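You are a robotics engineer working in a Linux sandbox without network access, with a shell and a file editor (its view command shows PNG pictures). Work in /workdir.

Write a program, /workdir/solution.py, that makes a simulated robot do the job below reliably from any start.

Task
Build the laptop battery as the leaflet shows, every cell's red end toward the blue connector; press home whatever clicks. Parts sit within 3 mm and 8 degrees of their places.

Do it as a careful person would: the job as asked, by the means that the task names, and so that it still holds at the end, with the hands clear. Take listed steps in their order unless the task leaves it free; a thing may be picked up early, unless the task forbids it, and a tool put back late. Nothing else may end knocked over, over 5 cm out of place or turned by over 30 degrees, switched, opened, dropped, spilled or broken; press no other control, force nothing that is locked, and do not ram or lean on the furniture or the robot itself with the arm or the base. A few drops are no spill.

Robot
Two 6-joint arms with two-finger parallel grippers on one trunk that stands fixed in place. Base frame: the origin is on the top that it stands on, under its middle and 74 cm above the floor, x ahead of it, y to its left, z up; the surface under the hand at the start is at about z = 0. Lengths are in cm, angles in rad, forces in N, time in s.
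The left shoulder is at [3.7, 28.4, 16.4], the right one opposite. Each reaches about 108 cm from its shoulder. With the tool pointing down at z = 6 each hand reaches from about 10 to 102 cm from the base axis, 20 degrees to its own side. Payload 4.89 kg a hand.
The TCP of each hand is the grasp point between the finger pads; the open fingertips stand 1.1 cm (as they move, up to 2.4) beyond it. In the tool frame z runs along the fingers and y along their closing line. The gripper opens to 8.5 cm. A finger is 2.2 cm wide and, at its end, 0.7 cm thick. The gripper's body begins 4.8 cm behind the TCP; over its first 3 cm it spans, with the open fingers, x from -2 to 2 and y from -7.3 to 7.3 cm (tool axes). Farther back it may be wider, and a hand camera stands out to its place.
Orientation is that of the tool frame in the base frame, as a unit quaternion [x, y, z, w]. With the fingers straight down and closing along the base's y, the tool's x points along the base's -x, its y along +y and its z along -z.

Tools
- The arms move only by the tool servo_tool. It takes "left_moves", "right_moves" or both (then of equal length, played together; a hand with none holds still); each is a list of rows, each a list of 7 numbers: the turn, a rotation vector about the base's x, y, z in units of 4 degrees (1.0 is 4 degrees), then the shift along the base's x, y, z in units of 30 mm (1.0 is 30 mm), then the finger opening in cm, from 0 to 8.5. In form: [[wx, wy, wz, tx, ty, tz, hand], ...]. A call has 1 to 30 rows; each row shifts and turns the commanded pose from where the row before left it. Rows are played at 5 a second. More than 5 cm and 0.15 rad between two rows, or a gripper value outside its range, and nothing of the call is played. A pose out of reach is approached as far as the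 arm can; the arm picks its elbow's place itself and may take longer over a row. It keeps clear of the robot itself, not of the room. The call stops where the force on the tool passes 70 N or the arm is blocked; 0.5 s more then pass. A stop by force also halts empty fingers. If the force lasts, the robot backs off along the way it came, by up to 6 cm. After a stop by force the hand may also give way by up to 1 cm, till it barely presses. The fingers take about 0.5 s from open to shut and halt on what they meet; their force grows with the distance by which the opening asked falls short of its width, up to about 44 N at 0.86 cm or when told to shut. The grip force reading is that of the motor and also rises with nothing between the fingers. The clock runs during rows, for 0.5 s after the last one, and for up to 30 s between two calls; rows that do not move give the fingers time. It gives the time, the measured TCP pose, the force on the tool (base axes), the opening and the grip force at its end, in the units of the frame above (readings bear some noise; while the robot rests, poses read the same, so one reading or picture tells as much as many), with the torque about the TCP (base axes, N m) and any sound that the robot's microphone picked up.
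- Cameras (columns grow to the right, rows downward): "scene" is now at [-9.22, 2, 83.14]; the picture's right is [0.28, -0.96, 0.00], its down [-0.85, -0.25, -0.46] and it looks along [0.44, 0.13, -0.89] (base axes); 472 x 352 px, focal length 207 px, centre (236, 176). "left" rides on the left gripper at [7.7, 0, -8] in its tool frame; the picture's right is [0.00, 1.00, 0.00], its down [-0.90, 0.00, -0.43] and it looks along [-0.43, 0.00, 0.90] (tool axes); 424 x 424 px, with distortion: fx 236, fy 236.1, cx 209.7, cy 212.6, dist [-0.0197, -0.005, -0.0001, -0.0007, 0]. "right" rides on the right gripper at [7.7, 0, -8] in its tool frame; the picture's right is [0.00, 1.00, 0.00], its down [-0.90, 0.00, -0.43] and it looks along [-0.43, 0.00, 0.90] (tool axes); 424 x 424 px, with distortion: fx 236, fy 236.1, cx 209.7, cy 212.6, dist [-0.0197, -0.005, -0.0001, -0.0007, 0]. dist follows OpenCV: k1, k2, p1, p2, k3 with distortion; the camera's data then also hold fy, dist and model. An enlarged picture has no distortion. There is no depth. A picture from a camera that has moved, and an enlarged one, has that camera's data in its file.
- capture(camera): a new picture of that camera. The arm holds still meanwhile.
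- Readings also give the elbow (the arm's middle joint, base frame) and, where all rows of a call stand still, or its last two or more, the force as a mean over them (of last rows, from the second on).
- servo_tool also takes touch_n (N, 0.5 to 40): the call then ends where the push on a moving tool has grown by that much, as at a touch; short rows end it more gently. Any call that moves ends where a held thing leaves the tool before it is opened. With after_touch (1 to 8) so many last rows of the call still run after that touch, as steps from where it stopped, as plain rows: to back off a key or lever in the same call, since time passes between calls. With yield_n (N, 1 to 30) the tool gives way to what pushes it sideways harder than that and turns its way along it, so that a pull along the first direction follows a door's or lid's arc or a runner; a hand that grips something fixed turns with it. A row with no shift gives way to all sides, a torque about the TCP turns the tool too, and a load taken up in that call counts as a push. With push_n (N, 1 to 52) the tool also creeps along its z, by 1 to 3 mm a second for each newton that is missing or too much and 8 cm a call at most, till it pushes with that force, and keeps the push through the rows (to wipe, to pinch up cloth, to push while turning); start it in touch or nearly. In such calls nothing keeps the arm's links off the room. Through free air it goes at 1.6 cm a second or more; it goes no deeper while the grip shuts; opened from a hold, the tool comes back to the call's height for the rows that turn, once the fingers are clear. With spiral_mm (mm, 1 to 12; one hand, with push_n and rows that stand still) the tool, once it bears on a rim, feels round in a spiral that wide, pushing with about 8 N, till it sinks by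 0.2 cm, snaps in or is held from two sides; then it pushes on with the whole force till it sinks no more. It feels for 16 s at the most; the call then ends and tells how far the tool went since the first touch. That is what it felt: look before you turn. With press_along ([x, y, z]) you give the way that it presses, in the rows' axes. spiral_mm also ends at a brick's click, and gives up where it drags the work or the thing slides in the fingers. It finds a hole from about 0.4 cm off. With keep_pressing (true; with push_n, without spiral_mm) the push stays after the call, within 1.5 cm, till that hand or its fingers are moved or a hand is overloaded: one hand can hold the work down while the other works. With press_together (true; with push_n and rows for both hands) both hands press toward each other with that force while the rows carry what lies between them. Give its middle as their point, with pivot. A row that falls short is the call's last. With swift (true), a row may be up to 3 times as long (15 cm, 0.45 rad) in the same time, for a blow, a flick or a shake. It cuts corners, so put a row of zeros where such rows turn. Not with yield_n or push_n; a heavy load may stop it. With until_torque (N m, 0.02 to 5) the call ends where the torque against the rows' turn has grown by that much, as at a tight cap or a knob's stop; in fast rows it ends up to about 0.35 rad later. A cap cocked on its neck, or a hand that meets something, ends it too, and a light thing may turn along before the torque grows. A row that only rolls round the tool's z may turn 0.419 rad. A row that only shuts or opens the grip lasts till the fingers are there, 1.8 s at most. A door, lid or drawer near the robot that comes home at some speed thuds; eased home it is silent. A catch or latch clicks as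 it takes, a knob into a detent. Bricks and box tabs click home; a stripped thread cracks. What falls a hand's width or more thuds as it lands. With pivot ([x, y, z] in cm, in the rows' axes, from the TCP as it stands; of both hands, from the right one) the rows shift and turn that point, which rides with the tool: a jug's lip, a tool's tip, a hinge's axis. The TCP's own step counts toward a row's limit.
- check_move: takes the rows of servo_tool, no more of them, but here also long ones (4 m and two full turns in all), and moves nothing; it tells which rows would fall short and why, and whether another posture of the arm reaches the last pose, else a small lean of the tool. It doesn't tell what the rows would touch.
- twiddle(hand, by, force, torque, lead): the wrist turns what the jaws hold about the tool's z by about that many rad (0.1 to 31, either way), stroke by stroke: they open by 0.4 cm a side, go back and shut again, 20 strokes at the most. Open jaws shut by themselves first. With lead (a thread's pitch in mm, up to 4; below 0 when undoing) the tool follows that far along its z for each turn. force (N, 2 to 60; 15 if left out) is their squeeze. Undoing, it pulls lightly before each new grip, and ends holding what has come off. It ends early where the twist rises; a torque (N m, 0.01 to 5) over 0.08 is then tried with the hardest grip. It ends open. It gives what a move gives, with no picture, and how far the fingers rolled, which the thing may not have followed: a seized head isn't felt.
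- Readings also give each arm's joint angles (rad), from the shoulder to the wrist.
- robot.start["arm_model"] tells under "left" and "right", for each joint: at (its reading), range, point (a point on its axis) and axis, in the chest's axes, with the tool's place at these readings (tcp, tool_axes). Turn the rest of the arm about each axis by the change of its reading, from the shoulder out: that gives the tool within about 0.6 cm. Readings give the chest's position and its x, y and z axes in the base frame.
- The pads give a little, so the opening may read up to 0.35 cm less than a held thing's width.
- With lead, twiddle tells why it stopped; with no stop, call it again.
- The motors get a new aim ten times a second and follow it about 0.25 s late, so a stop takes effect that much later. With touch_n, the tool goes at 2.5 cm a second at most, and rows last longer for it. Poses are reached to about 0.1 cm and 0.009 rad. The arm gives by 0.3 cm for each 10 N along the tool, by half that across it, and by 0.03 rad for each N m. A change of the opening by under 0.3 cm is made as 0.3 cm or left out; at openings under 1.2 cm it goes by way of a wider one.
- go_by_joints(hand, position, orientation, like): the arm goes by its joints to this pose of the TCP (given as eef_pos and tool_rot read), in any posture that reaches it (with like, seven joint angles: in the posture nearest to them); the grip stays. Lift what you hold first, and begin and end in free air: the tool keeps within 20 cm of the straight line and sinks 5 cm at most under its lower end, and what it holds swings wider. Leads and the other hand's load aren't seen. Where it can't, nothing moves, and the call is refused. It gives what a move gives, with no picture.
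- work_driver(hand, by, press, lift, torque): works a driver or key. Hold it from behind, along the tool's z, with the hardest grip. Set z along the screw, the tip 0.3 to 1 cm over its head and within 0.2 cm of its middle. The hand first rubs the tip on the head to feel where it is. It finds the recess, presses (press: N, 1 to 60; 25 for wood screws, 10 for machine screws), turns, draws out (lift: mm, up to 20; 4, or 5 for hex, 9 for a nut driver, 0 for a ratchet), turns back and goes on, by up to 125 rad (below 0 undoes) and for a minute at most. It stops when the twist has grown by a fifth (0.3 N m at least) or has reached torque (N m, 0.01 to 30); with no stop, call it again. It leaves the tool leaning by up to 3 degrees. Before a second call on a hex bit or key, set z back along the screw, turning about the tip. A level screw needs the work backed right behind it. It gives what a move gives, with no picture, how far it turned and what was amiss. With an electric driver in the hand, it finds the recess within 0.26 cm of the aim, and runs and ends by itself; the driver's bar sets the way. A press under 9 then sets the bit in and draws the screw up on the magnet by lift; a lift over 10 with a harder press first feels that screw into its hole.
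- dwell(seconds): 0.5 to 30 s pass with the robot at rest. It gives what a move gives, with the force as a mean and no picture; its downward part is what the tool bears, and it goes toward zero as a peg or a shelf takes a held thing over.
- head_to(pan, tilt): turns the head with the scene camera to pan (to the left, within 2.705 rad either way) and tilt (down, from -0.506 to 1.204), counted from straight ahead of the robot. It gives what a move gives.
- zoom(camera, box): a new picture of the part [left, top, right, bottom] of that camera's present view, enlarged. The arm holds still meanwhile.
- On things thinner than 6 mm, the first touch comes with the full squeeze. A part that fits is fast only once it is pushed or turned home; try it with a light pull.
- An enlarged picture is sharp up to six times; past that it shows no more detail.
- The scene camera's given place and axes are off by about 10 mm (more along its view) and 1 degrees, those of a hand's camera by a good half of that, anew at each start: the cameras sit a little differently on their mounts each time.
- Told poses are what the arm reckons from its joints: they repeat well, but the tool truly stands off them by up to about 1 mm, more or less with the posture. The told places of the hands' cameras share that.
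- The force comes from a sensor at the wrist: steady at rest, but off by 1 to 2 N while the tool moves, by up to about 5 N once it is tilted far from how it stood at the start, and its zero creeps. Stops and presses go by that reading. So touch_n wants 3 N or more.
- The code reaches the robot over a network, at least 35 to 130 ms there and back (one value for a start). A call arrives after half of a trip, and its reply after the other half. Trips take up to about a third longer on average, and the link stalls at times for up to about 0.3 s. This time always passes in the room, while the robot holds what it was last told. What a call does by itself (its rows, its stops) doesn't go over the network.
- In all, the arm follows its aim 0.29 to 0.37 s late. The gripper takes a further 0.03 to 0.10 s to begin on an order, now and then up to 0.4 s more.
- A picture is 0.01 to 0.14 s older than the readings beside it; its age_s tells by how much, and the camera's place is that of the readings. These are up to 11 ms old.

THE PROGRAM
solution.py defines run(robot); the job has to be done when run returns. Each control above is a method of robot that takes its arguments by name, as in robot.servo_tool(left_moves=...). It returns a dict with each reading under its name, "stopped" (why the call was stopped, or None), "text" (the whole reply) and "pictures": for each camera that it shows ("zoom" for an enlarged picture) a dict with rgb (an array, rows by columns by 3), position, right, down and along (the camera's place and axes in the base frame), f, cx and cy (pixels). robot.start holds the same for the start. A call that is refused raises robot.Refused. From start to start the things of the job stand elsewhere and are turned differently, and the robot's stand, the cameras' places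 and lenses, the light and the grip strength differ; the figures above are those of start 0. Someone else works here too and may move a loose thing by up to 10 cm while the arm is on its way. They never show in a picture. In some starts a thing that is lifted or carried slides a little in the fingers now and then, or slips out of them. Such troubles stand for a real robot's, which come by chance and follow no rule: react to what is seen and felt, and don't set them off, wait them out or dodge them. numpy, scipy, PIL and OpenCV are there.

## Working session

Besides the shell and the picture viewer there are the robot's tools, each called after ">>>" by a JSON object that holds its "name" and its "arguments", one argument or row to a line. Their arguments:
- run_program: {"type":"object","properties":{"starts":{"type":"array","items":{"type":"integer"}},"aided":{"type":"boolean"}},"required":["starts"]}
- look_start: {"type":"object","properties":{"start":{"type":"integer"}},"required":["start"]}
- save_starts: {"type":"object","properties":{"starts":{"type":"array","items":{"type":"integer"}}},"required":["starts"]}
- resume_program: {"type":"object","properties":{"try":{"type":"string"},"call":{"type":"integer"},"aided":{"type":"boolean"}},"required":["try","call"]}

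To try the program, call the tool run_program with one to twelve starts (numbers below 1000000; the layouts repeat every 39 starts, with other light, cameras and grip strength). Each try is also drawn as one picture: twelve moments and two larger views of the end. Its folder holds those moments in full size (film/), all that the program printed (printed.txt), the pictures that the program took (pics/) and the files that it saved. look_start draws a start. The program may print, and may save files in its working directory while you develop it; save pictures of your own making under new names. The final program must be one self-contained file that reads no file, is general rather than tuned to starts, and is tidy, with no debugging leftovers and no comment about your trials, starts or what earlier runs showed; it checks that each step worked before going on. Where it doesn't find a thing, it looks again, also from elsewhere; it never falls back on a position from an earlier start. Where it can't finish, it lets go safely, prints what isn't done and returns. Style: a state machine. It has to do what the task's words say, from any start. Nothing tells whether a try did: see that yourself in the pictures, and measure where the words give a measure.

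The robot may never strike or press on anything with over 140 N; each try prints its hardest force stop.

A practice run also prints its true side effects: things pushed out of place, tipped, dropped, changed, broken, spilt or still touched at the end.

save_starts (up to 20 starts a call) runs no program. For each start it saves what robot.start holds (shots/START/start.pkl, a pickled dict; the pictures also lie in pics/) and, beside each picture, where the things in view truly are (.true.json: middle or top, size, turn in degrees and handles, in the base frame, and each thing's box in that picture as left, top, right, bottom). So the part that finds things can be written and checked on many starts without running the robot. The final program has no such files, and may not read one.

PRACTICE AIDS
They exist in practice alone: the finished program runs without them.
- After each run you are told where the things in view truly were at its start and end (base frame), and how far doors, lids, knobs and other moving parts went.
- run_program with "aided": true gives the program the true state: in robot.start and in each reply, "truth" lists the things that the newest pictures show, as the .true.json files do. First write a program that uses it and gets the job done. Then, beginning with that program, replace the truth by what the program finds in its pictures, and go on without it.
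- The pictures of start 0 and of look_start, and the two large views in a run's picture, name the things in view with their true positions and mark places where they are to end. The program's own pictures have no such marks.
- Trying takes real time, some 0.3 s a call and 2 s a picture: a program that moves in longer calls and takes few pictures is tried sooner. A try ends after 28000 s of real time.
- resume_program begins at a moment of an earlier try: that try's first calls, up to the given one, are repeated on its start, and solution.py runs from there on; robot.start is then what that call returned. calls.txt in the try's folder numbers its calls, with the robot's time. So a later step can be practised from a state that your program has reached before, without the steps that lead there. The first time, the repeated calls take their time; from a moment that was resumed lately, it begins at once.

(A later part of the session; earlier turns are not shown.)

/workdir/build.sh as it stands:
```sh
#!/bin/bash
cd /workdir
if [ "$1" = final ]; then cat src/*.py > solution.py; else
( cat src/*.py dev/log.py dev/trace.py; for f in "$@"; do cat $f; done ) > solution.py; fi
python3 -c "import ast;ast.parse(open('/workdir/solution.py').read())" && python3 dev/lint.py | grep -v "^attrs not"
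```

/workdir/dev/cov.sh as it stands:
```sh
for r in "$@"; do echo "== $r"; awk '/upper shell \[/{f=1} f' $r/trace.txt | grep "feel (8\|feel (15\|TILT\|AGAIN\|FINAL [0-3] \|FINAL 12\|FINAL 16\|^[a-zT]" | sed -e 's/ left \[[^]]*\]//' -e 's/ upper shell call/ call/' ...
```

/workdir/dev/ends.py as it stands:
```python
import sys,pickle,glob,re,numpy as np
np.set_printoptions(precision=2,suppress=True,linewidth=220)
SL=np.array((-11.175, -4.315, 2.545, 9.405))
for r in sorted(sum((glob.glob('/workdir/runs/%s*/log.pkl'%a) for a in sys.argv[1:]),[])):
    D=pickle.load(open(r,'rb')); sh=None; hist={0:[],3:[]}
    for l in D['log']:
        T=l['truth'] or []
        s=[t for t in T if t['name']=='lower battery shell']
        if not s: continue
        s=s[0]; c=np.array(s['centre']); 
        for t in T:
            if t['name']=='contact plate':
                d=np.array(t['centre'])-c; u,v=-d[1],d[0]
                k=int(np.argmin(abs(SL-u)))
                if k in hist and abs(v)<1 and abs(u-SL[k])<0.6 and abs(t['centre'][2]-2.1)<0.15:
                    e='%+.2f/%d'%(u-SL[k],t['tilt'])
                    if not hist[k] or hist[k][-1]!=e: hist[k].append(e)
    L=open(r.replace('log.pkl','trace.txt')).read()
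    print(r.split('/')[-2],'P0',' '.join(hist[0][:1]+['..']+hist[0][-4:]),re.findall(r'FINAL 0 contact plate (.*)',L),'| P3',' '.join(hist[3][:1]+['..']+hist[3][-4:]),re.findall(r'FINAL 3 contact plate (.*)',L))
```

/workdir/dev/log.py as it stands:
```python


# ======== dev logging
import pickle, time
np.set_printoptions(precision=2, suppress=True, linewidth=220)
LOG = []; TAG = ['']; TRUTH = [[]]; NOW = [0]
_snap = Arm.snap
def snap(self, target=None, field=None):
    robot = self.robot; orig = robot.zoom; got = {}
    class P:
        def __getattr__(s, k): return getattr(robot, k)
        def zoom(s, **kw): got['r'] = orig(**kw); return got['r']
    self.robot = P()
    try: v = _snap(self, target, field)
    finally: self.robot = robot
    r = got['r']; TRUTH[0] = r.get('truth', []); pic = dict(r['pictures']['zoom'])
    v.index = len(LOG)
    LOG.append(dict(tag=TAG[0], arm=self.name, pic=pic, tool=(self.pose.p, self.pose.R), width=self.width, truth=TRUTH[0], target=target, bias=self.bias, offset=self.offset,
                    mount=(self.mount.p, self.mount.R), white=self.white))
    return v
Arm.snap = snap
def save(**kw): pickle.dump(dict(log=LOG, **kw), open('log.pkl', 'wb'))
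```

```bash
cd /workdir && python3 dev/ends.py 075; echo; grep -n "TILT" runs/075_start77/trace.txt | cut -c1-170; bash dev/cov.sh runs/075_start77 | head -50
```

```text
075_start108 P0 -0.12/0 .. -0.12/0 -0.02/0 ['[-0.02 -0.05  0.  ] -1.0 0'] | P3 -0.00/0 .. -0.00/0 -0.10/0 -0.00/0 ['[-0.01  0.05  0.  ] 1.0 0']
075_start296 P0 -0.02/0 .. -0.02/0 -0.12/0 ['[-0.12 -0.05  0.  ] 0.0 0'] | P3 +0.10/0 .. +0.10/0 -0.00/0 ['[-0.    0.05  0.  ] 2.0 0']
075_start40 P0 -0.02/0 .. -0.02/0 -0.12/0 -0.03/0 ['[0.06 0.15 0.  ] 0.0 0'] | P3 +0.10/0 .. +0.10/0 -0.00/0 +0.10/0 ['[0.08 0.05 0.  ] 0.0 0']
075_start43 P0 -0.12/0 .. -0.12/0 -0.03/0 -0.12/0 ['[0.08 0.05 0.  ] 0.0 0'] | P3 +0.10/0 .. +0.10/0 -0.00/0 +0.10/0 ['[0.1  0.05 0.  ] 1.0 6']
075_start47 P0 -0.12/0 .. -0.12/0 -0.03/0 -0.12/0 ['[-0.12  0.05  0.  ] 0.0 0'] | P3 +0.10/0 .. +0.10/0 -0.00/0 +0.10/0 ['[0.1  0.05 0.  ] 0.0 0']
075_start55 P0 -0.12/0 .. -0.12/0 -0.12/2 -0.12/1 -0.12/0 ['[-0.12 -0.05  0.  ] 0.0 0'] | P3 -0.00/0 .. -0.00/0 +0.10/1 +0.10/0 -0.00/0 ['[-0.   -0.05  0.  ] 0.0 0']
075_start60 P0 -0.12/0 .. -0.12/0 -0.02/0 -0.12/0 -0.03/0 ['[-0.12  0.05  0.  ] 0.0 0'] | P3 -0.00/1 .. -0.00/1 -0.00/0 -0.01/0 ['[-0.01 -0.05  0.  ] 0.0 0']
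075_start66 P0 -0.02/0 .. -0.02/0 -0.12/0 -0.03/0 ['[-0.03  0.05  0.  ] 0.0 0'] | P3 +0.10/0 .. +0.10/0 -0.00/0 +0.10/0 ['[0.1  0.05 0.  ] 0.0 0']
075_start68 P0 -0.12/0 .. -0.12/0 -0.02/0 -0.12/0 ['[-0.03  0.05  0.  ] -1.0 0'] | P3 +0.10/0 .. +0.10/0 -0.00/0 +0.10/0 ['[-0.    0.05  0.  ] 0.0 0']
075_start71 P0 -0.12/0 .. -0.03/0 -0.12/0 -0.03/0 -0.12/0 ['[-0.03 -0.05  0.  ] 1.0 0'] | P3 -0.00/0 .. -0.00/0 +0.10/0 ['[0.1  0.05 0.  ] 0.0 0']
075_start74 P0 -0.12/0 .. -0.12/0 ['[-0.03 -0.05  0.  ] 0.0 0'] | P3 -0.00/0 .. -0.00/0 +0.10/0 -0.00/0 ['[-0.01 -0.05  0.  ] 0.0 0']
075_start77 P0 -0.12/0 .. -0.12/0 -0.12/6 -0.03/0 ['[-0.12 -0.05  0.  ] 0.0 11'] | P3 +0.10/0 .. +0.10/0 -0.00/0 +0.10/0 ['[-0.01 -0.05  0.  ] 0.0 0']

322:   TILT B 0 -> 2 off 0.00 y -90.0 insert protection board call 760 tool [-0.88  2.38  4.06] F [ 0.6 -0.4  0.8] 
324:   TILT B 2 -> 10 off 0.00 y -90.0 insert protection board call 762 tool [-0.89  2.38  4.06] F [-0.3  0.1  0.6] 
336:   TILT B 10 -> 0 off -0.07 y -90.0 prop_up cell clamp call 788 tool [-1.92  2.39  4.41] F [ 0.7 -0.4  2.3] 
356:   TILT 0 0 -> 6 off -0.09 y -91.0 insert cell clamp call 827 tool [-5.83 -0.18  4.53] F [-0.2 -0.6  1.5] 
417:   TILT 0 6 -> 0 off -0.05 y -90.0 straighten upper shell call 945 tool [-10.51  -3.21   4.14] F [-0.3  0.6 -0.2] 
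444:   TILT 2 0 -> 2 off 0.03 y -90.0 insert upper shell call 997 tool [0.04 0.05 4.53] F [ 0.  -0.2  1.5] 
446:   TILT 2 2 -> 0 off 0.03 y -90.0 insert upper shell call 999 tool [-0.04 -0.06  5.55] F [ 0.2  0.6 -0.9] 
455:   TILT 3 0 -> 5 off 0.17 y -91.0 insert upper shell call 1024 tool [ 0.05 -0.06  4.18] F [0.9 0.  1. ] 
456:   TILT 3 5 -> 0 off 0.07 y -91.0 insert upper shell call 1025 tool [ 0.04 -0.01  5.49] F [-0.2  0.2 -0.7] 
457:   TILT 0 0 -> 3 off 0.05 y -91.0 insert upper shell call 1029 tool [0.01 0.11 4.54] F [ 0.2 -0.1  1. ] 
459:   TILT 0 3 -> 6 off 0.05 y -91.0 insert upper shell call 1030 tool [-0.06 -0.03  4.63] F [-0.4 -0.6  1.8] 
460:   TILT 0 6 -> 1 off 0.05 y -91.0 insert upper shell call 1031 tool [ 0.   -0.11  5.53] F [-0.3 -0.4 -0.8] 
461:   TILT 0 1 -> 4 off -0.05 y -91.0 insert upper shell call 1034 tool [-0.08  0.04  4.5 ] F [ 0.1 -0.3  0.9] 
463:   TILT 0 4 -> 2 off 0.05 y -91.0 insert upper shell call 1035 tool [-0.02  0.03  4.6 ] F [0.1 0.  2.5] 
464:   TILT 0 2 -> 0 off 0.05 y -90.0 insert upper shell call 1036 tool [0.24 0.02 5.54] F [-0.4  0.3 -0.7] 
465:   TILT 0 0 -> 2 off 0.05 y -90.0 insert upper shell call 1043 tool [0.13 0.05 4.51] F [-0.2  0.5  1.8] 
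467:   TILT 0 2 -> 0 off 0.05 y -90.0 insert upper shell call 1045 tool [ 0.06 -0.11  5.56] F [-0.2 -0.3 -0.9] 
468:   TILT 3 0 -> 3 off 0.17 y -90.0 insert upper shell call 1048 tool [-0.01  0.02  4.1 ] F [-0.3  0.6  1.9] 
470:   TILT 3 3 -> 0 off 0.07 y -90.0 insert upper shell call 1050 tool [-0.1  -0.02  5.54] F [ 0.2 -0.1 -1.4] 
471:   TILT 0 0 -> 3 off -0.05 y -90.0 insert upper shell call 1057 tool [-0.06  0.13  4.51] F [0.5 0.5 1.9] 
473:   TILT 0 3 -> 0 off 0.05 y -90.0 insert upper shell call 1059 tool [ 0.18 -0.04  5.54] F [-0.3  0.  -1.2] 
474:   TILT 3 0 -> 3 off 0.07 y -90.0 insert upper shell call 1064 tool [0.08 0.   4.09] F [0.1 0.6 1.8] 
476:   TILT 3 3 -> 0 off 0.17 y -90.0 insert upper shell call 1066 tool [0.15 0.04 5.54] F [-0.4  0.3 -0.8] 
480:   TILT 3 0 -> 2 off 0.17 y -90.0 insert upper shell call 1086 tool [0.09 0.05 4.15] F [-0.5  0.1  1.4] 
481:   TILT 3 2 -> 0 off 0.17 y -90.0 insert upper shell call 1087 tool [ 0.1  -0.18  5.48] F [ 0.9  0.4 -1.3] 
482:   TILT 0 0 -> 11 off -0.15 y -91.0 insert upper shell call 1092 tool [ 0.02 -0.13  3.68] F [ 2.  -0.6  1.2] 
== runs/075_start77
   feel (8,) touch F [ 0.1 -0.2  1.7] w 5.6  in shell [-0.    0.04  0.96] turn [-0.08  0.08 -0.25]
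   feel (8,) touch F [-0.4  0.4 -0.7] w 5.6  in shell [-0.01 -0.03  1.03] turn [ 0.08 -0.41  0.24]
   TILT 2 0 -> 2 off 0.03 y -90.0 insert call 997 tool [0.04 0.05 4.53] F [ 0.  -0.2  1.5] 
   feel (8,) touch F [ 0.  -0.2  1.5] w 5.6  in shell [-0.01  0.04  0.96] turn [-0.08  0.24  0.24]
   TILT 2 2 -> 0 off 0.03 y -90.0 insert call 999 tool [-0.04 -0.06  5.55] F [ 0.2  0.6 -0.9] 
   feel (8,) touch F [-0.4  0.   0.8] w 5.6  in shell [-0.07  0.05  0.11] turn [-0.24 -0.08 -0.16]
   AGAIN
   feel (15,) free F [-0.2  0.  -1.3] w 5.6  in shell [-0.07  0.05  1.7 ] turn [0. 0. 0.]
   feel (8,) touch F [ 0.3 -0.3  0.8] w 5.6  in shell [ 0.05 -0.05  0.11] turn [-0.24 -0.24 -0.16]
   AGAIN
   feel (15,) free F [ 0.4 -0.1 -0.9] w 5.6  in shell [ 0.01 -0.07  1.69] turn [ 0.49  0.16 -0.08]
   feel (8,) touch F [-0.3  0.3  2.1] w 5.6  in shell [-0.06  0.05  0.56] turn [-0.24  0.41  0.24]
   feel (8,) touch F [ 0.2 -0.4  2.2] w 5.6  in shell [-0.04  0.04  0.57] turn [-0.08  0.08  0.08]
   TILT 3 0 -> 5 off 0.17 y -91.0 insert call 1024 tool [ 0.05 -0.06  4.18] F [0.9 0.  1. ] 
   TILT 3 5 -> 0 off 0.07 y -91.0 insert call 1025 tool [ 0.04 -0.01  5.49] F [-0.2  0.2 -0.7] 
   TILT 0 0 -> 3 off 0.05 y -91.0 insert call 1029 tool [0.01 0.11 4.54] F [ 0.2 -0.1  1. ] 
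   feel (8,) touch F [ 0.2 -0.1  1. ] w 5.6  in shell [-0.09  0.11  0.97] turn [1.54 0.08 0.24]
   TILT 0 3 -> 6 off 0.05 y -91.0 insert call 1030 tool [-0.06 -0.03  4.63] F [-0.4 -0.6  1.8] 
   TILT 0 6 -> 1 off 0.05 y -91.0 insert call 1031 tool [ 0.   -0.11  5.53] F [-0.3 -0.4 -0.8] 
   TILT 0 1 -> 4 off -0.05 y -91.0 insert call 1034 tool [-0.08  0.04  4.5 ] F [ 0.1 -0.3  0.9] 
   feel (8,) touch F [ 0.1 -0.3  0.9] w 5.6  in shell [-0.16  0.03  0.93] turn [ 0.81  0.32 -0.25]
   TILT 0 4 -> 2 off 0.05 y -91.0 insert call 1035 tool [-0.02  0.03  4.6 ] F [0.1 0.  2.5] 
   TILT 0 2 -> 0 off 0.05 y -90.0 insert call 1036 tool [0.24 0.02 5.54] F [-0.4  0.3 -0.7] 
   TILT 0 0 -> 2 off 0.05 y -90.0 insert call 1043 tool [0.13 0.05 4.51] F [-0.2  0.5  1.8] 
   feel (8,) touch F [-0.2  0.5  1.8] w 5.6  in shell [0.05 0.04 0.94] turn [ 0.81  0.32 -0.08]
   TILT 0 2 -> 0 off 0.05 y -90.0 insert call 1045 tool [ 0.06 -0.11  5.56] F [-0.2 -0.3 -0.9] 
   TILT 3 0 -> 3 off 0.17 y -90.0 insert call 1048 tool [-0.01  0.02  4.1 ] F [-0.3  0.6  1.9] 
   feel (8,) touch F [-0.3  0.6  1.9] w 5.6  in shell [-0.04  0.02  0.53] turn [-0.73  0.08 -0.25]
   TILT 3 3 -> 0 off 0.07 y -90.0 insert call 1050 tool [-0.1  -0.02  5.54] F [ 0.2 -0.1 -1.4] 
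   TILT 0 0 -> 3 off -0.05 y -90.0 insert call 1057 tool [-0.06  0.13  4.51] F [0.5 0.5 1.9] 
   feel (8,) touch F [0.5 0.5 1.9] w 5.6  in shell [-0.14  0.12  0.94] turn [0.97 0.49 0.08]
   TILT 0 3 -> 0 off 0.05 y -90.0 insert call 1059 tool [ 0.18 -0.04  5.54] F [-0.3  0.  -1.2] 
   TILT 3 0 -> 3 off 0.07 y -90.0 insert call 1064 tool [0.08 0.   4.09] F [0.1 0.6 1.8] 
   feel (8,) touch F [0.1 0.6 1.8] w 5.6  in shell [ 0.05 -0.02  0.52] turn [-0.89  0.57 -0.08]
   TILT 3 3 -> 0 off 0.17 y -90.0 insert call 1066 tool [0.15 0.04 5.54] F [-0.4  0.3 -0.8] 
   feel (8,) touch F [-0.1 -0.1  1.6] w 5.6  in shell [0.06 0.04 0.53] turn [-0.81  0.32 -0.25]
   feel (8,) touch F [0.8 0.3 1.2] w 5.6  in shell [0.06 0.04 0.55] turn [-0.73  0.4  -0.17]
   feel (8,) touch F [0.  1.  1.4] w 5.6  in shell [0.01 0.07 0.54] turn [-0.08  0.08  0.17]
   TILT 3 0 -> 2 off 0.17 y -90.0 insert call 1086 tool [0.09 0.05 4.15] F [-0.5  0.1  1.4] 
   TILT 3 2 -> 0 off 0.17 y -90.0 insert call 1087 tool [ 0.1  -0.18  5.48] F [ 0.9  0.4 -1.3] 
   TILT 0 0 -> 11 off -0.15 y -91.0 insert call 1092 tool [ 0.02 -0.13  3.68] F [ 2.  -0.6  1.2] 
   feel (8,) touch F [ 2.  -0.6  1.2] w 5.6  in shell [-0.07 -0.11  0.11] turn [ 1.3  -0.65 -0.25]
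The battery is built.
   FINAL 0 contact plate [-0.12 -0.05  0.  ] 0.0 11
   FINAL 1 contact plate [ 0.01 -0.05  0.  ] -2.0 0
   FINAL 2 contact plate [-0.05 -0.05  0.  ] 1.0 0
   FINAL 3 contact plate [-0.01 -0.05  0.  ] 0.0 0
   FINAL 12 protection board [-0.01 -0.06 -0.05] 0.0 0
   FINAL 16 upper shell [-0.02  0.   -0.05] 0.0 0
```

```bash
cd /workdir && for s in 108 60 71; do echo == $s; grep -v "^\[\|^   " runs/075_start$s/trace.txt | uniq -c; done; for s in 60 71; do grep -n -i "force" runs/075_start$s/calls.txt | head -3;  grep -n "was stopped" -B12 runs/075_start$s/trace.txt | cut -c1-200; done
```

```text
== 108
      1 The protection board is not where it was expected.
      1 insert: the part slipped out of the fingers
      1 The protection board is not where it was expected.
      1 pick: the fingers missed the protection board
      2 The shell's rim doesn't show; the next place is left to be felt for.
      1 The upper shell is not where it was expected.
      1 The battery is built.
== 60
      1 pick: the right arm was stopped: stopped in row 2 (right hand): the force on the tool passed its limit at 72 N (the readings are from after the stop); the commanded pose is now the measured one
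      1 pick: the cell seems to have moved
      1 insert: the part slipped out of the fingers
      1 The cell clamp is not where it was expected.
      1 The cell clamp is not home.
      1 The battery is built.
== 71
      1 insert: the left arm was stopped: stopped in row 1 (left hand): the force on the tool passed its limit at 70 N (the readings are from after the stop); the commanded pose is now the measured one
      5 The cell clamp is not where it was expected.
      1 The battery is built.
16-   trim left [0.   0.   0.03]
17-   feel (5,) touch left [-0.01  0.    0.67] F [ 0.  -0.4  0.9] w 0.0 
18-   trim right [0.   0.   0.03]
19-[examine] t=96 call=85 contact plate [-11.18  -0.25]
20-   shell v28 [29.83  5.57  1.  ] y-90.02 d[0.01 0.01] [29.8, 5.5, 2.2]
21-   recognise act plate v[30, 31, 32] #30 sup 0.71 [ 23.36 -11.92   1.94] y89.8 t0.0 R2[-0. -0.  1.] T[23.3, -12.0, 1.9] y-90 t0
22-   take_in v30 {}
23-   plan right fit cost 0.0 open 5.60 roll 52 z[ 0. -0. -1.] 2.1s
24-[pick] t=117 call=104 
25-   #31 act plate v[33] sup 0.87 [ 23.28 -11.97   1.93] y89.9 t0.0 d[-0.07 -0.05 -0.  ] w[-0.   0.   0.1] T[23.3, -12.0, 1.9] y-90 t0
26-   !! stopped in row 2 (right hand): the force on the tool passed its limit at 72 N (the readings are from after the stop); the commanded pose is now the measured one t=129.9 [ 23.18 -11.88   5.49]
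27-   take w 0.91 (4.60) F [ 0.5 -0.6  4. ]
28:pick: the right arm was stopped: stopped in row 2 (right hand): the force on the tool passed its limit at 72 N (the readings are from after the stop); the commanded pose is now the measured one
207-   take_in v99 {'clamp': -2}
208-   plan left fit cost 0.0 open 2.90 roll 94 z[-0.  0. -1.] 1.2s
209-[pick] t=616 call=491 
210-   #332 cell v[101] sup 0.70 [43.5  36.88  1.96] y107.3 t0.0 d[-0.02 -0.07  0.  ] w[-0.  -0.   0.1] T[43.5, 36.9, 1.9] y107 t0
211-   take w 1.79 (1.80) F [-0.1  0.1  0. ]
212-[insert] t=630 call=498 
213-   #340 cell v[102] sup 0.55 [33.62 -0.35  5.44] y-89.8 t0.3 d[-0.02 -0.02 -0.01] w[ 0.   0.4 -0.1] T[33.6, -0.4, 5.4] y-90 t0
214-   #341 cell v[102] sup 0.55 [33.63 -0.32  5.51] y-89.8 t1.3 d[ 0.   -0.02 -0.08] w[ 0.   1.5 -0. ] T[33.6, -0.4, 5.4] y-90 t0
215-   HOLD cell truth-expected (tool axes) [-0.1   0.02  0.01] tilt 0; taken [-0.02  0.06 -0.03]
216-   feel (5,) free left [ 0.06  0.03 -0.1 ] F [ 0.1  0.  -0.4] w 1.79  in shell [-0.03  0.05  2.1 ] turn [-0.16  0.16  0.14]
217-   feel (4,) free left [-0.05  0.   -0.03] F [-0.1  0.4 -0.4] w 1.79  in shell [ 0.   -0.06  1.02] turn [-0.16  0.16  0.14]
218-   !! stopped in row 1 (left hand): the force on the tool passed its limit at 70 N (the readings are from after the stop); the commanded pose is now the measured one t=650.6 [33.47 -0.38  5.29]
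219:insert: the left arm was stopped: stopped in row 1 (left hand): the force on the tool passed its limit at 70 N (the readings are from after the stop); the commanded pose is now the measured one
```

```bash
cd /workdir && sed -n 102,116p runs/075_start60/calls.txt | cut -c1-260; sed -n 28,48p runs/075_start60/trace.txt | cut -c1-200; echo; sed -n 496,516p runs/075_start71/calls.txt | cut -c1-260;  sed -n 219,236p runs/075_start71/trace.txt | cut -c1-200; grep -n "def take" -A40 src/g_task.py | sed -n 1,75p
```

```text
102 117.0 s servo_tool
103 117.1 s zoom
104 119.3 s check_move
105 124.3 s servo_tool
106 124.5 s zoom
107 125.9 s servo_tool
108 128.6 s servo_tool
109 129.9 s servo_tool
110 131.3 s servo_tool
111 133.8 s servo_tool
112 133.9 s check_move
113 137.6 s servo_tool
114 138.8 s servo_tool
115 140.0 s servo_tool
116 140.1 s zoom
pick: the right arm was stopped: stopped in row 2 (right hand): the force on the tool passed its limit at 72 N (the readings are from after the stop); the commanded pose is now the measured one
[recover] t=130 call=109 
   feel (20,) free left [-0.03  0.   -0.05] F [ 0.4 -0.4 -0.6] w 1.52 
[examine] t=134 call=111 contact plate [-11.18  -0.25]
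   shell v34 [29.89  5.59  1.  ] y-89.92 d[-0.02  0.07] [29.9, 5.5, 2.2]
   recognise act plate v[36, 37, 38] #51 sup 0.67 [ 23.44 -15.73   1.93] y90.2 t0.0 R2[-0. -0.  1.] T[23.4, -15.8, 1.9] y-90 t0
   take_in v36 {}
   plan right fit cost 0.0 open 5.60 roll 58 z[ 0. -0. -1.] 2.4s
[pick] t=154 call=129 
   #52 act plate v[39] sup 0.88 [ 23.39 -15.72   1.92] y90.1 t0.0 d[-0.06  0.   -0.  ] w[-0.   0.  -0.1] T[23.4, -15.8, 1.9] y-90 t0
   take w 4.56 (4.60) F [ 0.2 -0.5  0.3]
[insert] t=173 call=138 
   #54 act plate v[40] sup 0.62 [29.63 16.66  4.49] y90.1 t2.1 d[0.07 0.02 0.06] w[-0.1 -2.   0. ] T[29.6, 16.7, 4.5] y-90 t0
   #55 act plate v[40] sup 0.63 [29.63 16.73  4.26] y90.0 t4.1 d[0.   0.01 0.29] w[-0.   4.2  0. ] T[29.6, 16.7, 4.5] y-90 t0
   HOLD act plate truth-expected (tool axes) [0.03 0.04 0.01] tilt 0; taken [-0.   -0.01 -0.03]
   feel (5,) free left [ 0.04 -0.01  0.01] F [-0.1 -0.5  0.3] w 4.56  in shell [0.01 0.06 1.31] turn [ 0.16 -0.32  0.  ]
   feel (4,) touch left [0.05 0.01 0.32] F [ 0.5 -0.4  0. ] w 4.56  in shell [-0.01  0.07  0.06] turn [ 0.16 -0.32  0.  ]
   feel (4,) free left [-0.08 -0.03 -0.03] F [-2.5 -1.1  0.1] w 4.56  in shell [-0.09  0.15  0.06] turn [-0.16  0.16  0.08]
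[press] t=193 call=149 
   heights [] snapped False
[check] t=193 call=149 

496 626.4 s servo_tool
497 628.3 s servo_tool
498 629.6 s servo_tool
499 630.1 s check_move
500 636.8 s servo_tool
501 639.9 s servo_tool
502 639.9 s zoom
503 642.0 s servo_tool
504 643.4 s servo_tool
505 644.2 s servo_tool
506 645.1 s servo_tool
507 646.0 s servo_tool
508 646.8 s servo_tool
509 649.7 s servo_tool
510 650.6 s servo_tool
511 651.8 s servo_tool
512 654.1 s servo_tool
513 654.3 s check_move
514 657.5 s servo_tool
515 657.6 s zoom
516 657.8 s check_move
insert: the left arm was stopped: stopped in row 1 (left hand): the force on the tool passed its limit at 70 N (the readings are from after the stop); the commanded pose is now the measured one
[recover] t=651 call=510 
   feel (20,) free left [-0.04  0.01 -0.05] F [-0.1  0.  -0.7] w 3.27 
[examine] t=654 call=512 cell [ 5.97 -1.35]
   shell v103 [34.89  5.58  1.04] y-90.05 d[0.02 0.01] [34.9, 5.5, 2.2]
   recognise cell v[105, 106] #363 sup 0.43 [33.5  -0.62  2.26] y-89.9 t0.7 R2[0.01 0.   1.  ] T[33.5, -0.4, 2.1] y-90 t3
   take_in v105 {'clamp': -2}
[press] t=664 call=524 
   feel (5,) touch left [0.07 0.01 0.71] F [-0.4  0.6  0.8] w 0.0 
   heights [0.01] snapped False
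[check] t=673 call=528 
[inspect_plate] t=673 call=528 
   shell v107 [34.88  5.57  1.04] y-89.91 d[ 0.01 -0.01] [34.9, 5.5, 2.2]
   standing act plate v[109] #374 sup 0.82 [34.63 -3.89  2.13] y-90.3 t2.1 R2[ 0.04 -0.    1.  ] T[34.6, -3.9, 2.1] y-90 t0
[examine] t=684 call=539 thermal fuse [10.88 -1.59]
   recognise rmal fuse v[110, 111, 112] #386 sup 0.89 [ 55.69 -27.2    0.42] y94.6 t90.0 R2[0. 1. 0.] T[55.7, -27.2, 0.4] y94 t90
   take_in v110 {'clamp': -2}
   plan right move cost 10.0 open 2.10 roll 2 z[-0.  0. -1.] 1.5s
280:    def take(self, grip):
281-        """Comes down from over the part, shuts the fingers on it, and notes where it sits in them."""
282-        arm, kind = self.arm, grip.kind
283-        arm.move(grip.tool.shifted(2.2 * grip.way_out), step=1.0)
284-        if grip.grounded:
285-            touched = arm.feel(grip.tool.raised(-0.25), 4, fast_for=1.5)
286-        else:
287-            touched = arm.feel(grip.tool, 5, step=0.25, fast_for=1.0)
288-        if touched and arm.pose.p[2] - grip.tool.p[2] > (0.4 if grip.grounded else 0.2):
289-            raise Trouble("the fingers met something on the way to the %s" % kind.name)
290-        middle = arm.pose.local(grip.part_pose.p) * (1, 0, 1)
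291-        if touched and grip.grounded:
292-            middle[2] = fingertip(grip.width) - kind.boundary(grip.part_pose.R[2])
293-            arm.play([arm.aim.raised(-0.06)])
294-        arm.set_fingers(grip.width - 0.6 if grip.purpose == "pass" else 0)
295-        self.bench.sighted = self.bench.sighted and np.linalg.norm(arm.force[:2]) < 3
296-        if not arm.has(grip):
297-            raise Trouble("the fingers missed the %s" % kind.name)
298-        grip.held = Pose(middle, grip.held.R)
299-
300-    def lift(self, grip):
301-        """Raises the part from where it lay, and draws it out from under an arm's base, which bulges over its foot."""
302-        arm, bench = self.arm, self.bench
303-        bench.sighted = bench.sighted and not bench.over_shell(self.part.pose.p, 1)
304-        if arm.feel(arm.aim.shifted(1.2 * grip.way_out), 18, step=0.3):
305-            self.let_go(arm, grip.opening)
306-            raise Trouble("the %s is caught" % grip.kind.name)
307-        for base in self.bases:
308-            lack = 2.5 - base.distance(arm.part_pose(grip.kind.points)).min()
309-            if lack > 0:
310-                arm.feel(arm.aim.shifted(lack * square_to(arm.part_pose.p - base.pose.p, UP)), 5, step=0.4)
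311-        arm.move(arm.aim.shifted(1.8 * grip.way_out), step=1.0)
312-
313-    def check_hold(self):
314-        """Sees whether the part has slid down in the fingers, or is held elsewhere than by its middle."""
315-        arm, grip = self.arm, self.arm.grip
316-        if not arm.has(grip):
317-            raise Trouble("the %s is no longer in the fingers" % grip.kind.name)
318-        views = [arm.snap(arm.part_pose.p, max(grip.kind.field, 9))]
319-        _, as_taken = fit(grip.kind, arm.part_pose, views, vec(0.03, 0.02, 0.03, 0.3, 1, 0.3), arm.pose.R, 0.15)
320-        pose, support = fit(grip.kind, arm.part_pose, views, vec(0.03, 0.02, 0.4, 0.3, 3, 0.3), arm.pose.R, 0.5)
--
506:    def take_stock(self):
507-        """Finds the leaflet and the room's walls, which the arms must not touch, and the loose parts."""
508-        bench, arm = self.bench, self.right
509-        self.make_way(arm, bench.shell.p)
510-        for height, stations in ((27, (-8, 7)), (32, (0, 14)), (32, (-14, 0))):
511-            views = []
512-            for u in stations:
513-                self.go(arm, Pose(bench.board((u, 1, height)), turn(UP, bearing(bench.board.R[:, 1])) @ turn(Y, -8) @ DOWN))
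514-                views.append(arm.snap())
515-                bench.take_in(arm.snap(bench.board((23, -3, 1)), 19))
516-            leaflet = find_leaflet(*views, leaflet_pose(bench.board((2, 17, -1)), bearing(bench.board.R[:, 0])))
517-            if leaflet is not None:
518-                bench.leaflet, bench.leaflet_width = leaflet, LEAFLET_SIZE[0] + 1
519-                break
520-        self.to_post(arm)
521-        bench.note_walls(self.left.snap(), self.right.snap())
522-        for arm, u in product((self.right, self.left), (10, 37)):
523-            bench.take_in(arm.snap(bench.board((-arm.side * u, 3, 0)), 44))
524-        return "sound"
525-
526-    def sound(self):
527-        """Touches the board beside the shell with each hand, to learn how high its fingertips really stand."""
528-        bench = self.bench
529-        for arm in self.arms:
530-            self.make_way(arm, bench.shell.p)
531-            for u, v in ((9, -LANE), (-9, -LANE), (0, -LANE), (0, LANE)):
532-                tips = handy(arm, shut_tips(bench.board((u, v, 0)), bench.board.R[:, 0]))
533-                if arm.clearance(tips, 0, self.things(arm)) > 0.5:
534-                    self.go(arm, tips.raised(3), 0)
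535-                    height = self.height_under(arm, tips)
536-                    arm.move(tips.raised(3), step=1.0)
537-                    if height < 0.45:
538-                        arm.trim(-height * UP)
```

```bash
cd /workdir && grep -H "^[a-z_]*: the .* arm was stopped" runs/0[5-7]*/trace.txt runs/066*/printed.txt 2>/dev/null | cut -c1-190; ls runs | grep -c "^0[5-7]"; grep -n "def let_go" -A22 src/g_task.py; ls runs/075_start71/ runs/075_start71/pics | head -30
```

```text
runs/067_start32/trace.txt:pick: the right arm was stopped: stopped in row 8 (right hand): the arm was blocked (hand on something outside); the commanded pose is now the measured one
runs/067_start32/trace.txt:pick: the right arm was stopped: stopped in row 8 (right hand): the arm was blocked (hand on something outside); the commanded pose is now the measured one
runs/067_start32/trace.txt:pick: the right arm was stopped: stopped in row 8 (right hand): the arm was blocked (hand on something outside); the commanded pose is now the measured one
runs/067_start32/trace.txt:pick: the right arm was stopped: stopped in row 8 (right hand): the arm was blocked (hand on something outside); the commanded pose is now the measured one
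runs/067_start32/trace.txt:pick: the right arm was stopped: stopped in row 8 (right hand): the arm was blocked (hand on something outside); the commanded pose is now the measured one
runs/067_start32/trace.txt:pick: the right arm was stopped: stopped in row 8 (right hand): the arm was blocked (hand on something outside); the commanded pose is now the measured one
runs/067_start32/trace.txt:pick: the right arm was stopped: stopped in row 8 (right hand): the arm was blocked (hand on something outside); the commanded pose is now the measured one
runs/067_start32/trace.txt:pick: the right arm was stopped: stopped in row 8 (right hand): the arm was blocked (hand on something outside); the commanded pose is now the measured one
runs/067_start32/trace.txt:pick: the right arm was stopped: stopped in row 8 (right hand): the arm was blocked (hand on something outside); the commanded pose is now the measured one
runs/067_start32/trace.txt:pick: the right arm was stopped: stopped in row 8 (right hand): the arm was blocked (hand on something outside); the commanded pose is now the measured one
runs/067_start32/trace.txt:pick: the right arm was stopped: stopped in row 8 (right hand): the arm was blocked (hand on something outside); the commanded pose is now the measured one
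runs/067_start32/trace.txt:pick: the right arm was stopped: stopped in row 8 (right hand): the arm was blocked (hand on something outside); the commanded pose is now the measured one
runs/067_start32/trace.txt:pick: the right arm was stopped: stopped in row 8 (right hand): the arm was blocked (hand on something outside); the commanded pose is now the measured one
runs/067_start32/trace.txt:pick: the right arm was stopped: stopped in row 8 (right hand): the arm was blocked (hand on something outside); the commanded pose is now the measured one
runs/067_start32/trace.txt:pick: the right arm was stopped: stopped in row 8 (right hand): the arm was blocked (hand on something outside); the commanded pose is now the measured one
runs/067_start32/trace.txt:pick: the right arm was stopped: stopped in row 8 (right hand): the arm was blocked (hand on something outside); the commanded pose is now the measured one
runs/067_start32/trace.txt:pick: the right arm was stopped: stopped in row 8 (right hand): the arm was blocked (hand on something outside); the commanded pose is now the measured one
runs/067_start32/trace.txt:pick: the right arm was stopped: stopped in row 8 (right hand): the arm was blocked (hand on something outside); the commanded pose is now the measured one
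runs/067_start32/trace.txt:pick: the right arm was stopped: stopped in row 8 (right hand): the arm was blocked (hand on something outside); the commanded pose is now the measured one
runs/067_start32/trace.txt:pick: the right arm was stopped: stopped in row 8 (right hand): the arm was blocked (hand on something outside); the commanded pose is now the measured one
runs/067_start32/trace.txt:pick: the right arm was stopped: stopped in row 8 (right hand): the arm was blocked (hand on something outside); the commanded pose is now the measured one
runs/067_start32/trace.txt:pick: the right arm was stopped: stopped in row 8 (right hand): the arm was blocked (hand on something outside); the commanded pose is now the measured one
runs/067_start32/trace.txt:pick: the right arm was stopped: stopped in row 8 (right hand): the arm was blocked (hand on something outside); the commanded pose is now the measured one
runs/067_start32/trace.txt:pick: the right arm was stopped: stopped in row 8 (right hand): the arm was blocked (hand on something outside); the commanded pose is now the measured one
runs/075_start60/trace.txt:pick: the right arm was stopped: stopped in row 2 (right hand): the force on the tool passed its limit at 72 N (the readings are from after the stop); the commande
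runs/075_start71/trace.txt:insert: the left arm was stopped: stopped in row 1 (left hand): the force on the tool passed its limit at 70 N (the readings are from after the stop); the commande
runs/066_start32/printed.txt:pick: the right arm was stopped: stopped in row 8 (right hand): the arm was blocked (hand on something outside); the commanded pose is now the measured one
runs/066_start32/printed.txt:pick: the right arm was stopped: stopped in row 8 (right hand): the arm was blocked (hand on something outside); the commanded pose is now the measured one
runs/066_start32/printed.txt:pick: the right arm was stopped: stopped in row 8 (right hand): the arm was blocked (hand on something outside); the commanded pose is now the measured one
runs/066_start32/printed.txt:pick: the right arm was stopped: stopped in row 8 (right hand): the arm was blocked (hand on something outside); the commanded pose is now the measured one
runs/066_start32/printed.txt:pick: the right arm was stopped: stopped in row 8 (right hand): the arm was blocked (hand on something outside); the commanded pose is now the measured one
runs/066_start32/printed.txt:pick: the right arm was stopped: stopped in row 8 (right hand): the arm was blocked (hand on something outside); the commanded pose is now the measured one
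runs/066_start32/printed.txt:pick: the right arm was stopped: stopped in row 8 (right hand): the arm was blocked (hand on something outside); the commanded pose is now the measured one
runs/066_start32/printed.txt:pick: the right arm was stopped: stopped in row 8 (right hand): the arm was blocked (hand on something outside); the commanded pose is now the measured one
runs/066_start32/printed.txt:examine: the right arm was stopped: stopped in row 4 (right hand): the arm was blocked; the commanded pose is now the measured one
runs/066_start32/printed.txt:pick: the right arm was stopped: stopped in row 8 (right hand): the arm was blocked (hand on something outside); the commanded pose is now the measured one
runs/066_start32/printed.txt:pick: the right arm was stopped: stopped in row 8 (right hand): the arm was blocked (hand on something outside); the commanded pose is now the measured one
runs/066_start32/printed.txt:pick: the right arm was stopped: stopped in row 8 (right hand): the arm was blocked (hand on something outside); the commanded pose is now the measured one
runs/066_start32/printed.txt:pick: the right arm was stopped: stopped in row 8 (right hand): the arm was blocked (hand on something outside); the commanded pose is now the measured one
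runs/066_start32/printed.txt:pick: the right arm was stopped: stopped in row 8 (right hand): the arm was blocked (hand on something outside); the commanded pose is now the measured one
runs/066_start32/printed.txt:pick: the right arm was stopped: stopped in row 8 (right hand): the arm was blocked (hand on something outside); the commanded pose is now the measured one
runs/066_start32/printed.txt:pick: the right arm was stopped: stopped in row 8 (right hand): the arm was blocked (hand on something outside); the commanded pose is now the measured one
runs/066_start32/printed.txt:pick: the right arm was stopped: stopped in row 8 (right hand): the arm was blocked (hand on something outside); the commanded pose is now the measured one
runs/066_start32/printed.txt:pick: the right arm was stopped: stopped in row 8 (right hand): the arm was blocked (hand on something outside); the commanded pose is now the measured one
runs/066_start32/printed.txt:pick: the right arm was stopped: stopped in row 8 (right hand): the arm was blocked (hand on something outside); the commanded pose is now the measured one
runs/066_start32/printed.txt:pick: the right arm was stopped: stopped in row 8 (right hand): the arm was blocked (hand on something outside); the commanded pose is now the measured one
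runs/066_start32/printed.txt:pick: the right arm was stopped: stopped in row 8 (right hand): the arm was blocked (hand on something outside); the commanded pose is now the measured one
runs/066_start32/printed.txt:pick: the right arm was stopped: stopped in row 8 (right hand): the arm was blocked (hand on something outside); the commanded pose is now the measured one
runs/066_start32/printed.txt:pick: the right arm was stopped: stopped in row 8 (right hand): the arm was blocked (hand on something outside); the commanded pose is now the measured one
runs/066_start32/printed.txt:pick: the right arm was stopped: stopped in row 8 (right hand): the arm was blocked (hand on something outside); the commanded pose is now the measured one
168
330:    def let_go(self, arm, opening):
331-        arm.grip = None
332-        arm.set_fingers(opening)
333-        arm.move(backed_off(arm.aim, 1.0), step=0.35)
334-        arm.move(backed_off(arm.aim, HOVER), step=1.5)
335-
336-    def put_down(self, arm, fall):
337-        """Lowers the held part, by fall at the most, onto what is under it and leaves it there."""
338-        arm.feel(arm.aim.raised(-fall), 4, fast_for=fall - 1.1)
339-        arm.move(arm.aim.raised(0.08))
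340-        self.part.pose = arm.part_pose
341-        self.let_go(arm, arm.grip.opening)
342-
343-    def clear_spots(self, grip):
344-        """Poses of the hand that put the held part down on a clear stretch of the board, the best first."""
345-        arm, bench, kind = self.arm, self.bench, grip.kind
346-        along = max(np.eye(3), key=lambda axis: (abs(axis @ grip.landing) < 0.75) * (axis @ kind.size))
347-        resting, floor, things = axes(along, -grip.landing).T, bench.floor(), self.things(arm) + self.bases
348-        options = []
349-        for (u, v), yaw in product(Bench.CLEARINGS, range(0, 360, 45)):
350-            pose = bench.board @ Pose((u, v, grip.landing_height), turn(UP, yaw) @ resting)
351-            if arm.side * (pose.p[1] - bench.board.p[1]) > -14 and all(map(bench.over_board, pose(corners(kind.size + 1)))):
352-                tool, room = grip.tool_at(pose), min(solid.distance(pose(kind.points)).min() for solid in things)
runs/075_start71/:
calls.txt
film
film.png
log.pkl
pics
printed.txt
solution.py
trace.txt

runs/075_start71/pics:
000_left.json
000_left.png
000_right.json
000_right.png
000_scene.json
000_scene.png
004_zoom.json
004_zoom.png
005_zoom.json
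005_zoom.png
006_zoom.json
006_zoom.png
012_zoom.json
012_zoom.png
015_zoom.json
015_zoom.png
019_zoom.json
019_zoom.png
022_zoom.json
```

```bash
cd /workdir && cp -r src /tmp/src_v16 && ./build.sh final && sed -n 1,32p solution.py && grep -n -i "truth\|debug\|trial\|pickle\|open(\|imwrite\|todo\|start [0-9]\|earlier run\|sleep" solution.py; grep -n "print(" solution.py | cut -c1-170; grep -n "#" solution.py | grep -v "# ---" | cut -c1-175 | sed -n 1,140p
```

```text
unused globals []
attrs never used []
lines 2674 longest 145
"""Builds the laptop battery of the leaflet.  Lengths are in cm, forces in N, angles in degrees unless said."""
from functools import lru_cache
from itertools import chain, combinations, islice, product

import cv2
import numpy as np
from scipy.ndimage import gaussian_filter1d, map_coordinates
from scipy.optimize import least_squares
from scipy.spatial import ConvexHull
from scipy.spatial.transform import Rotation

# ---------------------------------------------------------------- geometry

X, Y, UP = np.eye(3)
DOWN = np.diag([-1.0, 1.0, -1.0])


def vec(*values):
    return np.array(values, float)


def unit(v):
    return v / np.linalg.norm(v)


def turn(axis, degrees):
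    return Rotation.from_rotvec(unit(np.asarray(axis, float)) * np.radians(degrees)).as_matrix()


def rotvec(matrix):
    return Rotation.from_matrix(matrix).as_rotvec()

1886:            print("The shell's rim doesn't show; the next place is left to be felt for.")
2193:                print("%s: %s" % (state, trouble))
2197:        print("Not done: " + "; ".join(missing) if missing else "The battery is built.")
2213:        print("The lower shell is nowhere to be seen.")
2294:        print("A %s is nowhere to be found." % kind.name)
2328:            print("The %s could not be put in." % place)
2373:        print("The %s is not where it was expected." % part.kind.name)
2565:            print("The %s is not home." % kind.name)
155:# The head camera's mast between the arms: its foot, the block on that, and the pole.
193:        self.offset = np.zeros(3)   # from this arm's pictures to the frame that both arms share
194:        self.bias = np.zeros(3)     # from its pose readings to that frame
195:        self.felt = np.zeros(3)     # the share of that which only a touch has shown
197:        self.jams = []              # the poses in which it has been blocked
198:        self.station = None         # the name of the place where it waits
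199:        self.grip = None            # how it holds a part
203:        self.camera = CAMERA @ Pose(told * (np.abs(told) > 0.25))   # its told place on the hand, but for the readings' noise
215:    # readings
236:    # kinematics
319:    # planning
383:    # moving
697:# Its frame: the origin is under its middle, on the board; x runs toward the connector, y toward the
698:# protection board's channel, z up.
886:# A part's own axes are the shell's axes once it is in its place.
895:        self.narrowest = min(kind.size) if askew else self.width        # a part that is taken askew may turn square
897:        self.held = hand.inverse()                                      # the part's pose in the tool's frame
898:        self.landing = -part_pose.R[2] if landing is None else landing  # its own way that is down when it is put aside
899:        self.flush = pad_end @ approach > kind.boundary(approach)       # whether the fingertips reach past its underside
900:        self.grounded = False                                           # and have to be felt down onto what bears it
901:        self.sidelong = False                                           # whether the hand comes in from the side
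959:    closing = Y                 # the own axis along which the fingers close to put it in
960:    depth = 0.6                 # how far the fingertips then reach below its top
961:    leans, shifts = (0,), (0,)  # how the hand may lean about the closing line for that, and stand off its middle
962:    skews = (0,)                # how far off square the fingers may close on it, only to move it
963:    slacks = (1.1, 0.6)         # how much wider than the part the fingers open to reach for it
964:    release = 0.5               # and to let go of it in the shell
965:    twins = (0, 180)            # turns about its z after which it looks the same
966:    entry = 1.3                 # height over its seat at which it can first meet something
967:    caught = 0.28               # if it stops higher than this over its seat, it has missed its place
968:    gentle = 4                  # the force with which it is felt in
969:    steps = vec(0.09, 0.09, 2)  # the steps along, across and round in which its place is felt for
970:    lead = 0.12                 # where it gets lower by this much, it is taken to be nearer its place
971:    slide = 0                   # how far it is then slid toward the far side, out of the way of the upper shell's wall
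972:    snaps = False               # whether it has to be pressed home
973:    play = None                 # how far along and across it may be seen off its seat, if that has to be looked at
974:    press_points = (0,)         # where along its x the fingertips press or feel its top
975:    field, leeway = 8.0, 180    # the span of a close picture, and how far a side view may swing
981:    # shape
998:    # seeing it
1045:    # holding it
1081:    passing_shifts = (0,)   # where along it one hand may hold it out to the other
1515:        self.depth = depth              # of the grip, where the shell leaves less room than usual
1516:        self.slide = slide              # toward the connector: an end plate can't topple outward from the outer side of its slot
1517:        self.upright = list(upright)    # the places of the thin parts that are to be seen upright before this one is filled
1519:        self.searched = False           # whether all the bench has been searched for its part
1520:        self.snaps_before = 0           # how many snaps had been heard when it was begun
1545:        self.proven = False     # whether it has been recognised from close by
1546:        self.doubted = None     # its pose when it last seemed to have moved
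1547:        self.pressed = False    # whether it has been pressed where it lies now
1548:        self.inverted = False   # whether it is upside down, though it doesn't look it
1556:    # The holders that stand on the job board, as (middle, size) in the shell's frame.
1560:    # Flat stretches of the board where a part can be put down, in the same frame.
1566:        self.bases = bases      # of the arms, as wide as their feet
1567:        self.sighted = False    # whether the shell has been measured since it was last touched
1570:        self.misses = 0         # how often a part was not where it was expected
1574:    # where things are
1636:    # what the arms keep clear of
1682:    # the loose parts
1778:        self.arm = self.part = self.place = None    # the arm at work, its part, and the place that is being filled
1792:    # getting about
1849:    # looking
1933:    # taking hold and letting go
2121:    # fitting
2181:        self.grip = None        # the grip that is planned
2182:        self.lost = None        # where a part was last expected in vain
2183:        self.heights = []       # how much too high the part that was put in last stands, at each point felt
2184:        self.lean = 0.0         # of the plate that was inspected last, in degrees toward the connector
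2185:        self.overhang = 0.0     # of the protection board's top edge, toward the far side
2199:    # getting to know the bench
2314:    # getting hold of a part
2499:    # putting it in
2569:    # keeping the thin parts upright
2635:    # trouble and the end
```

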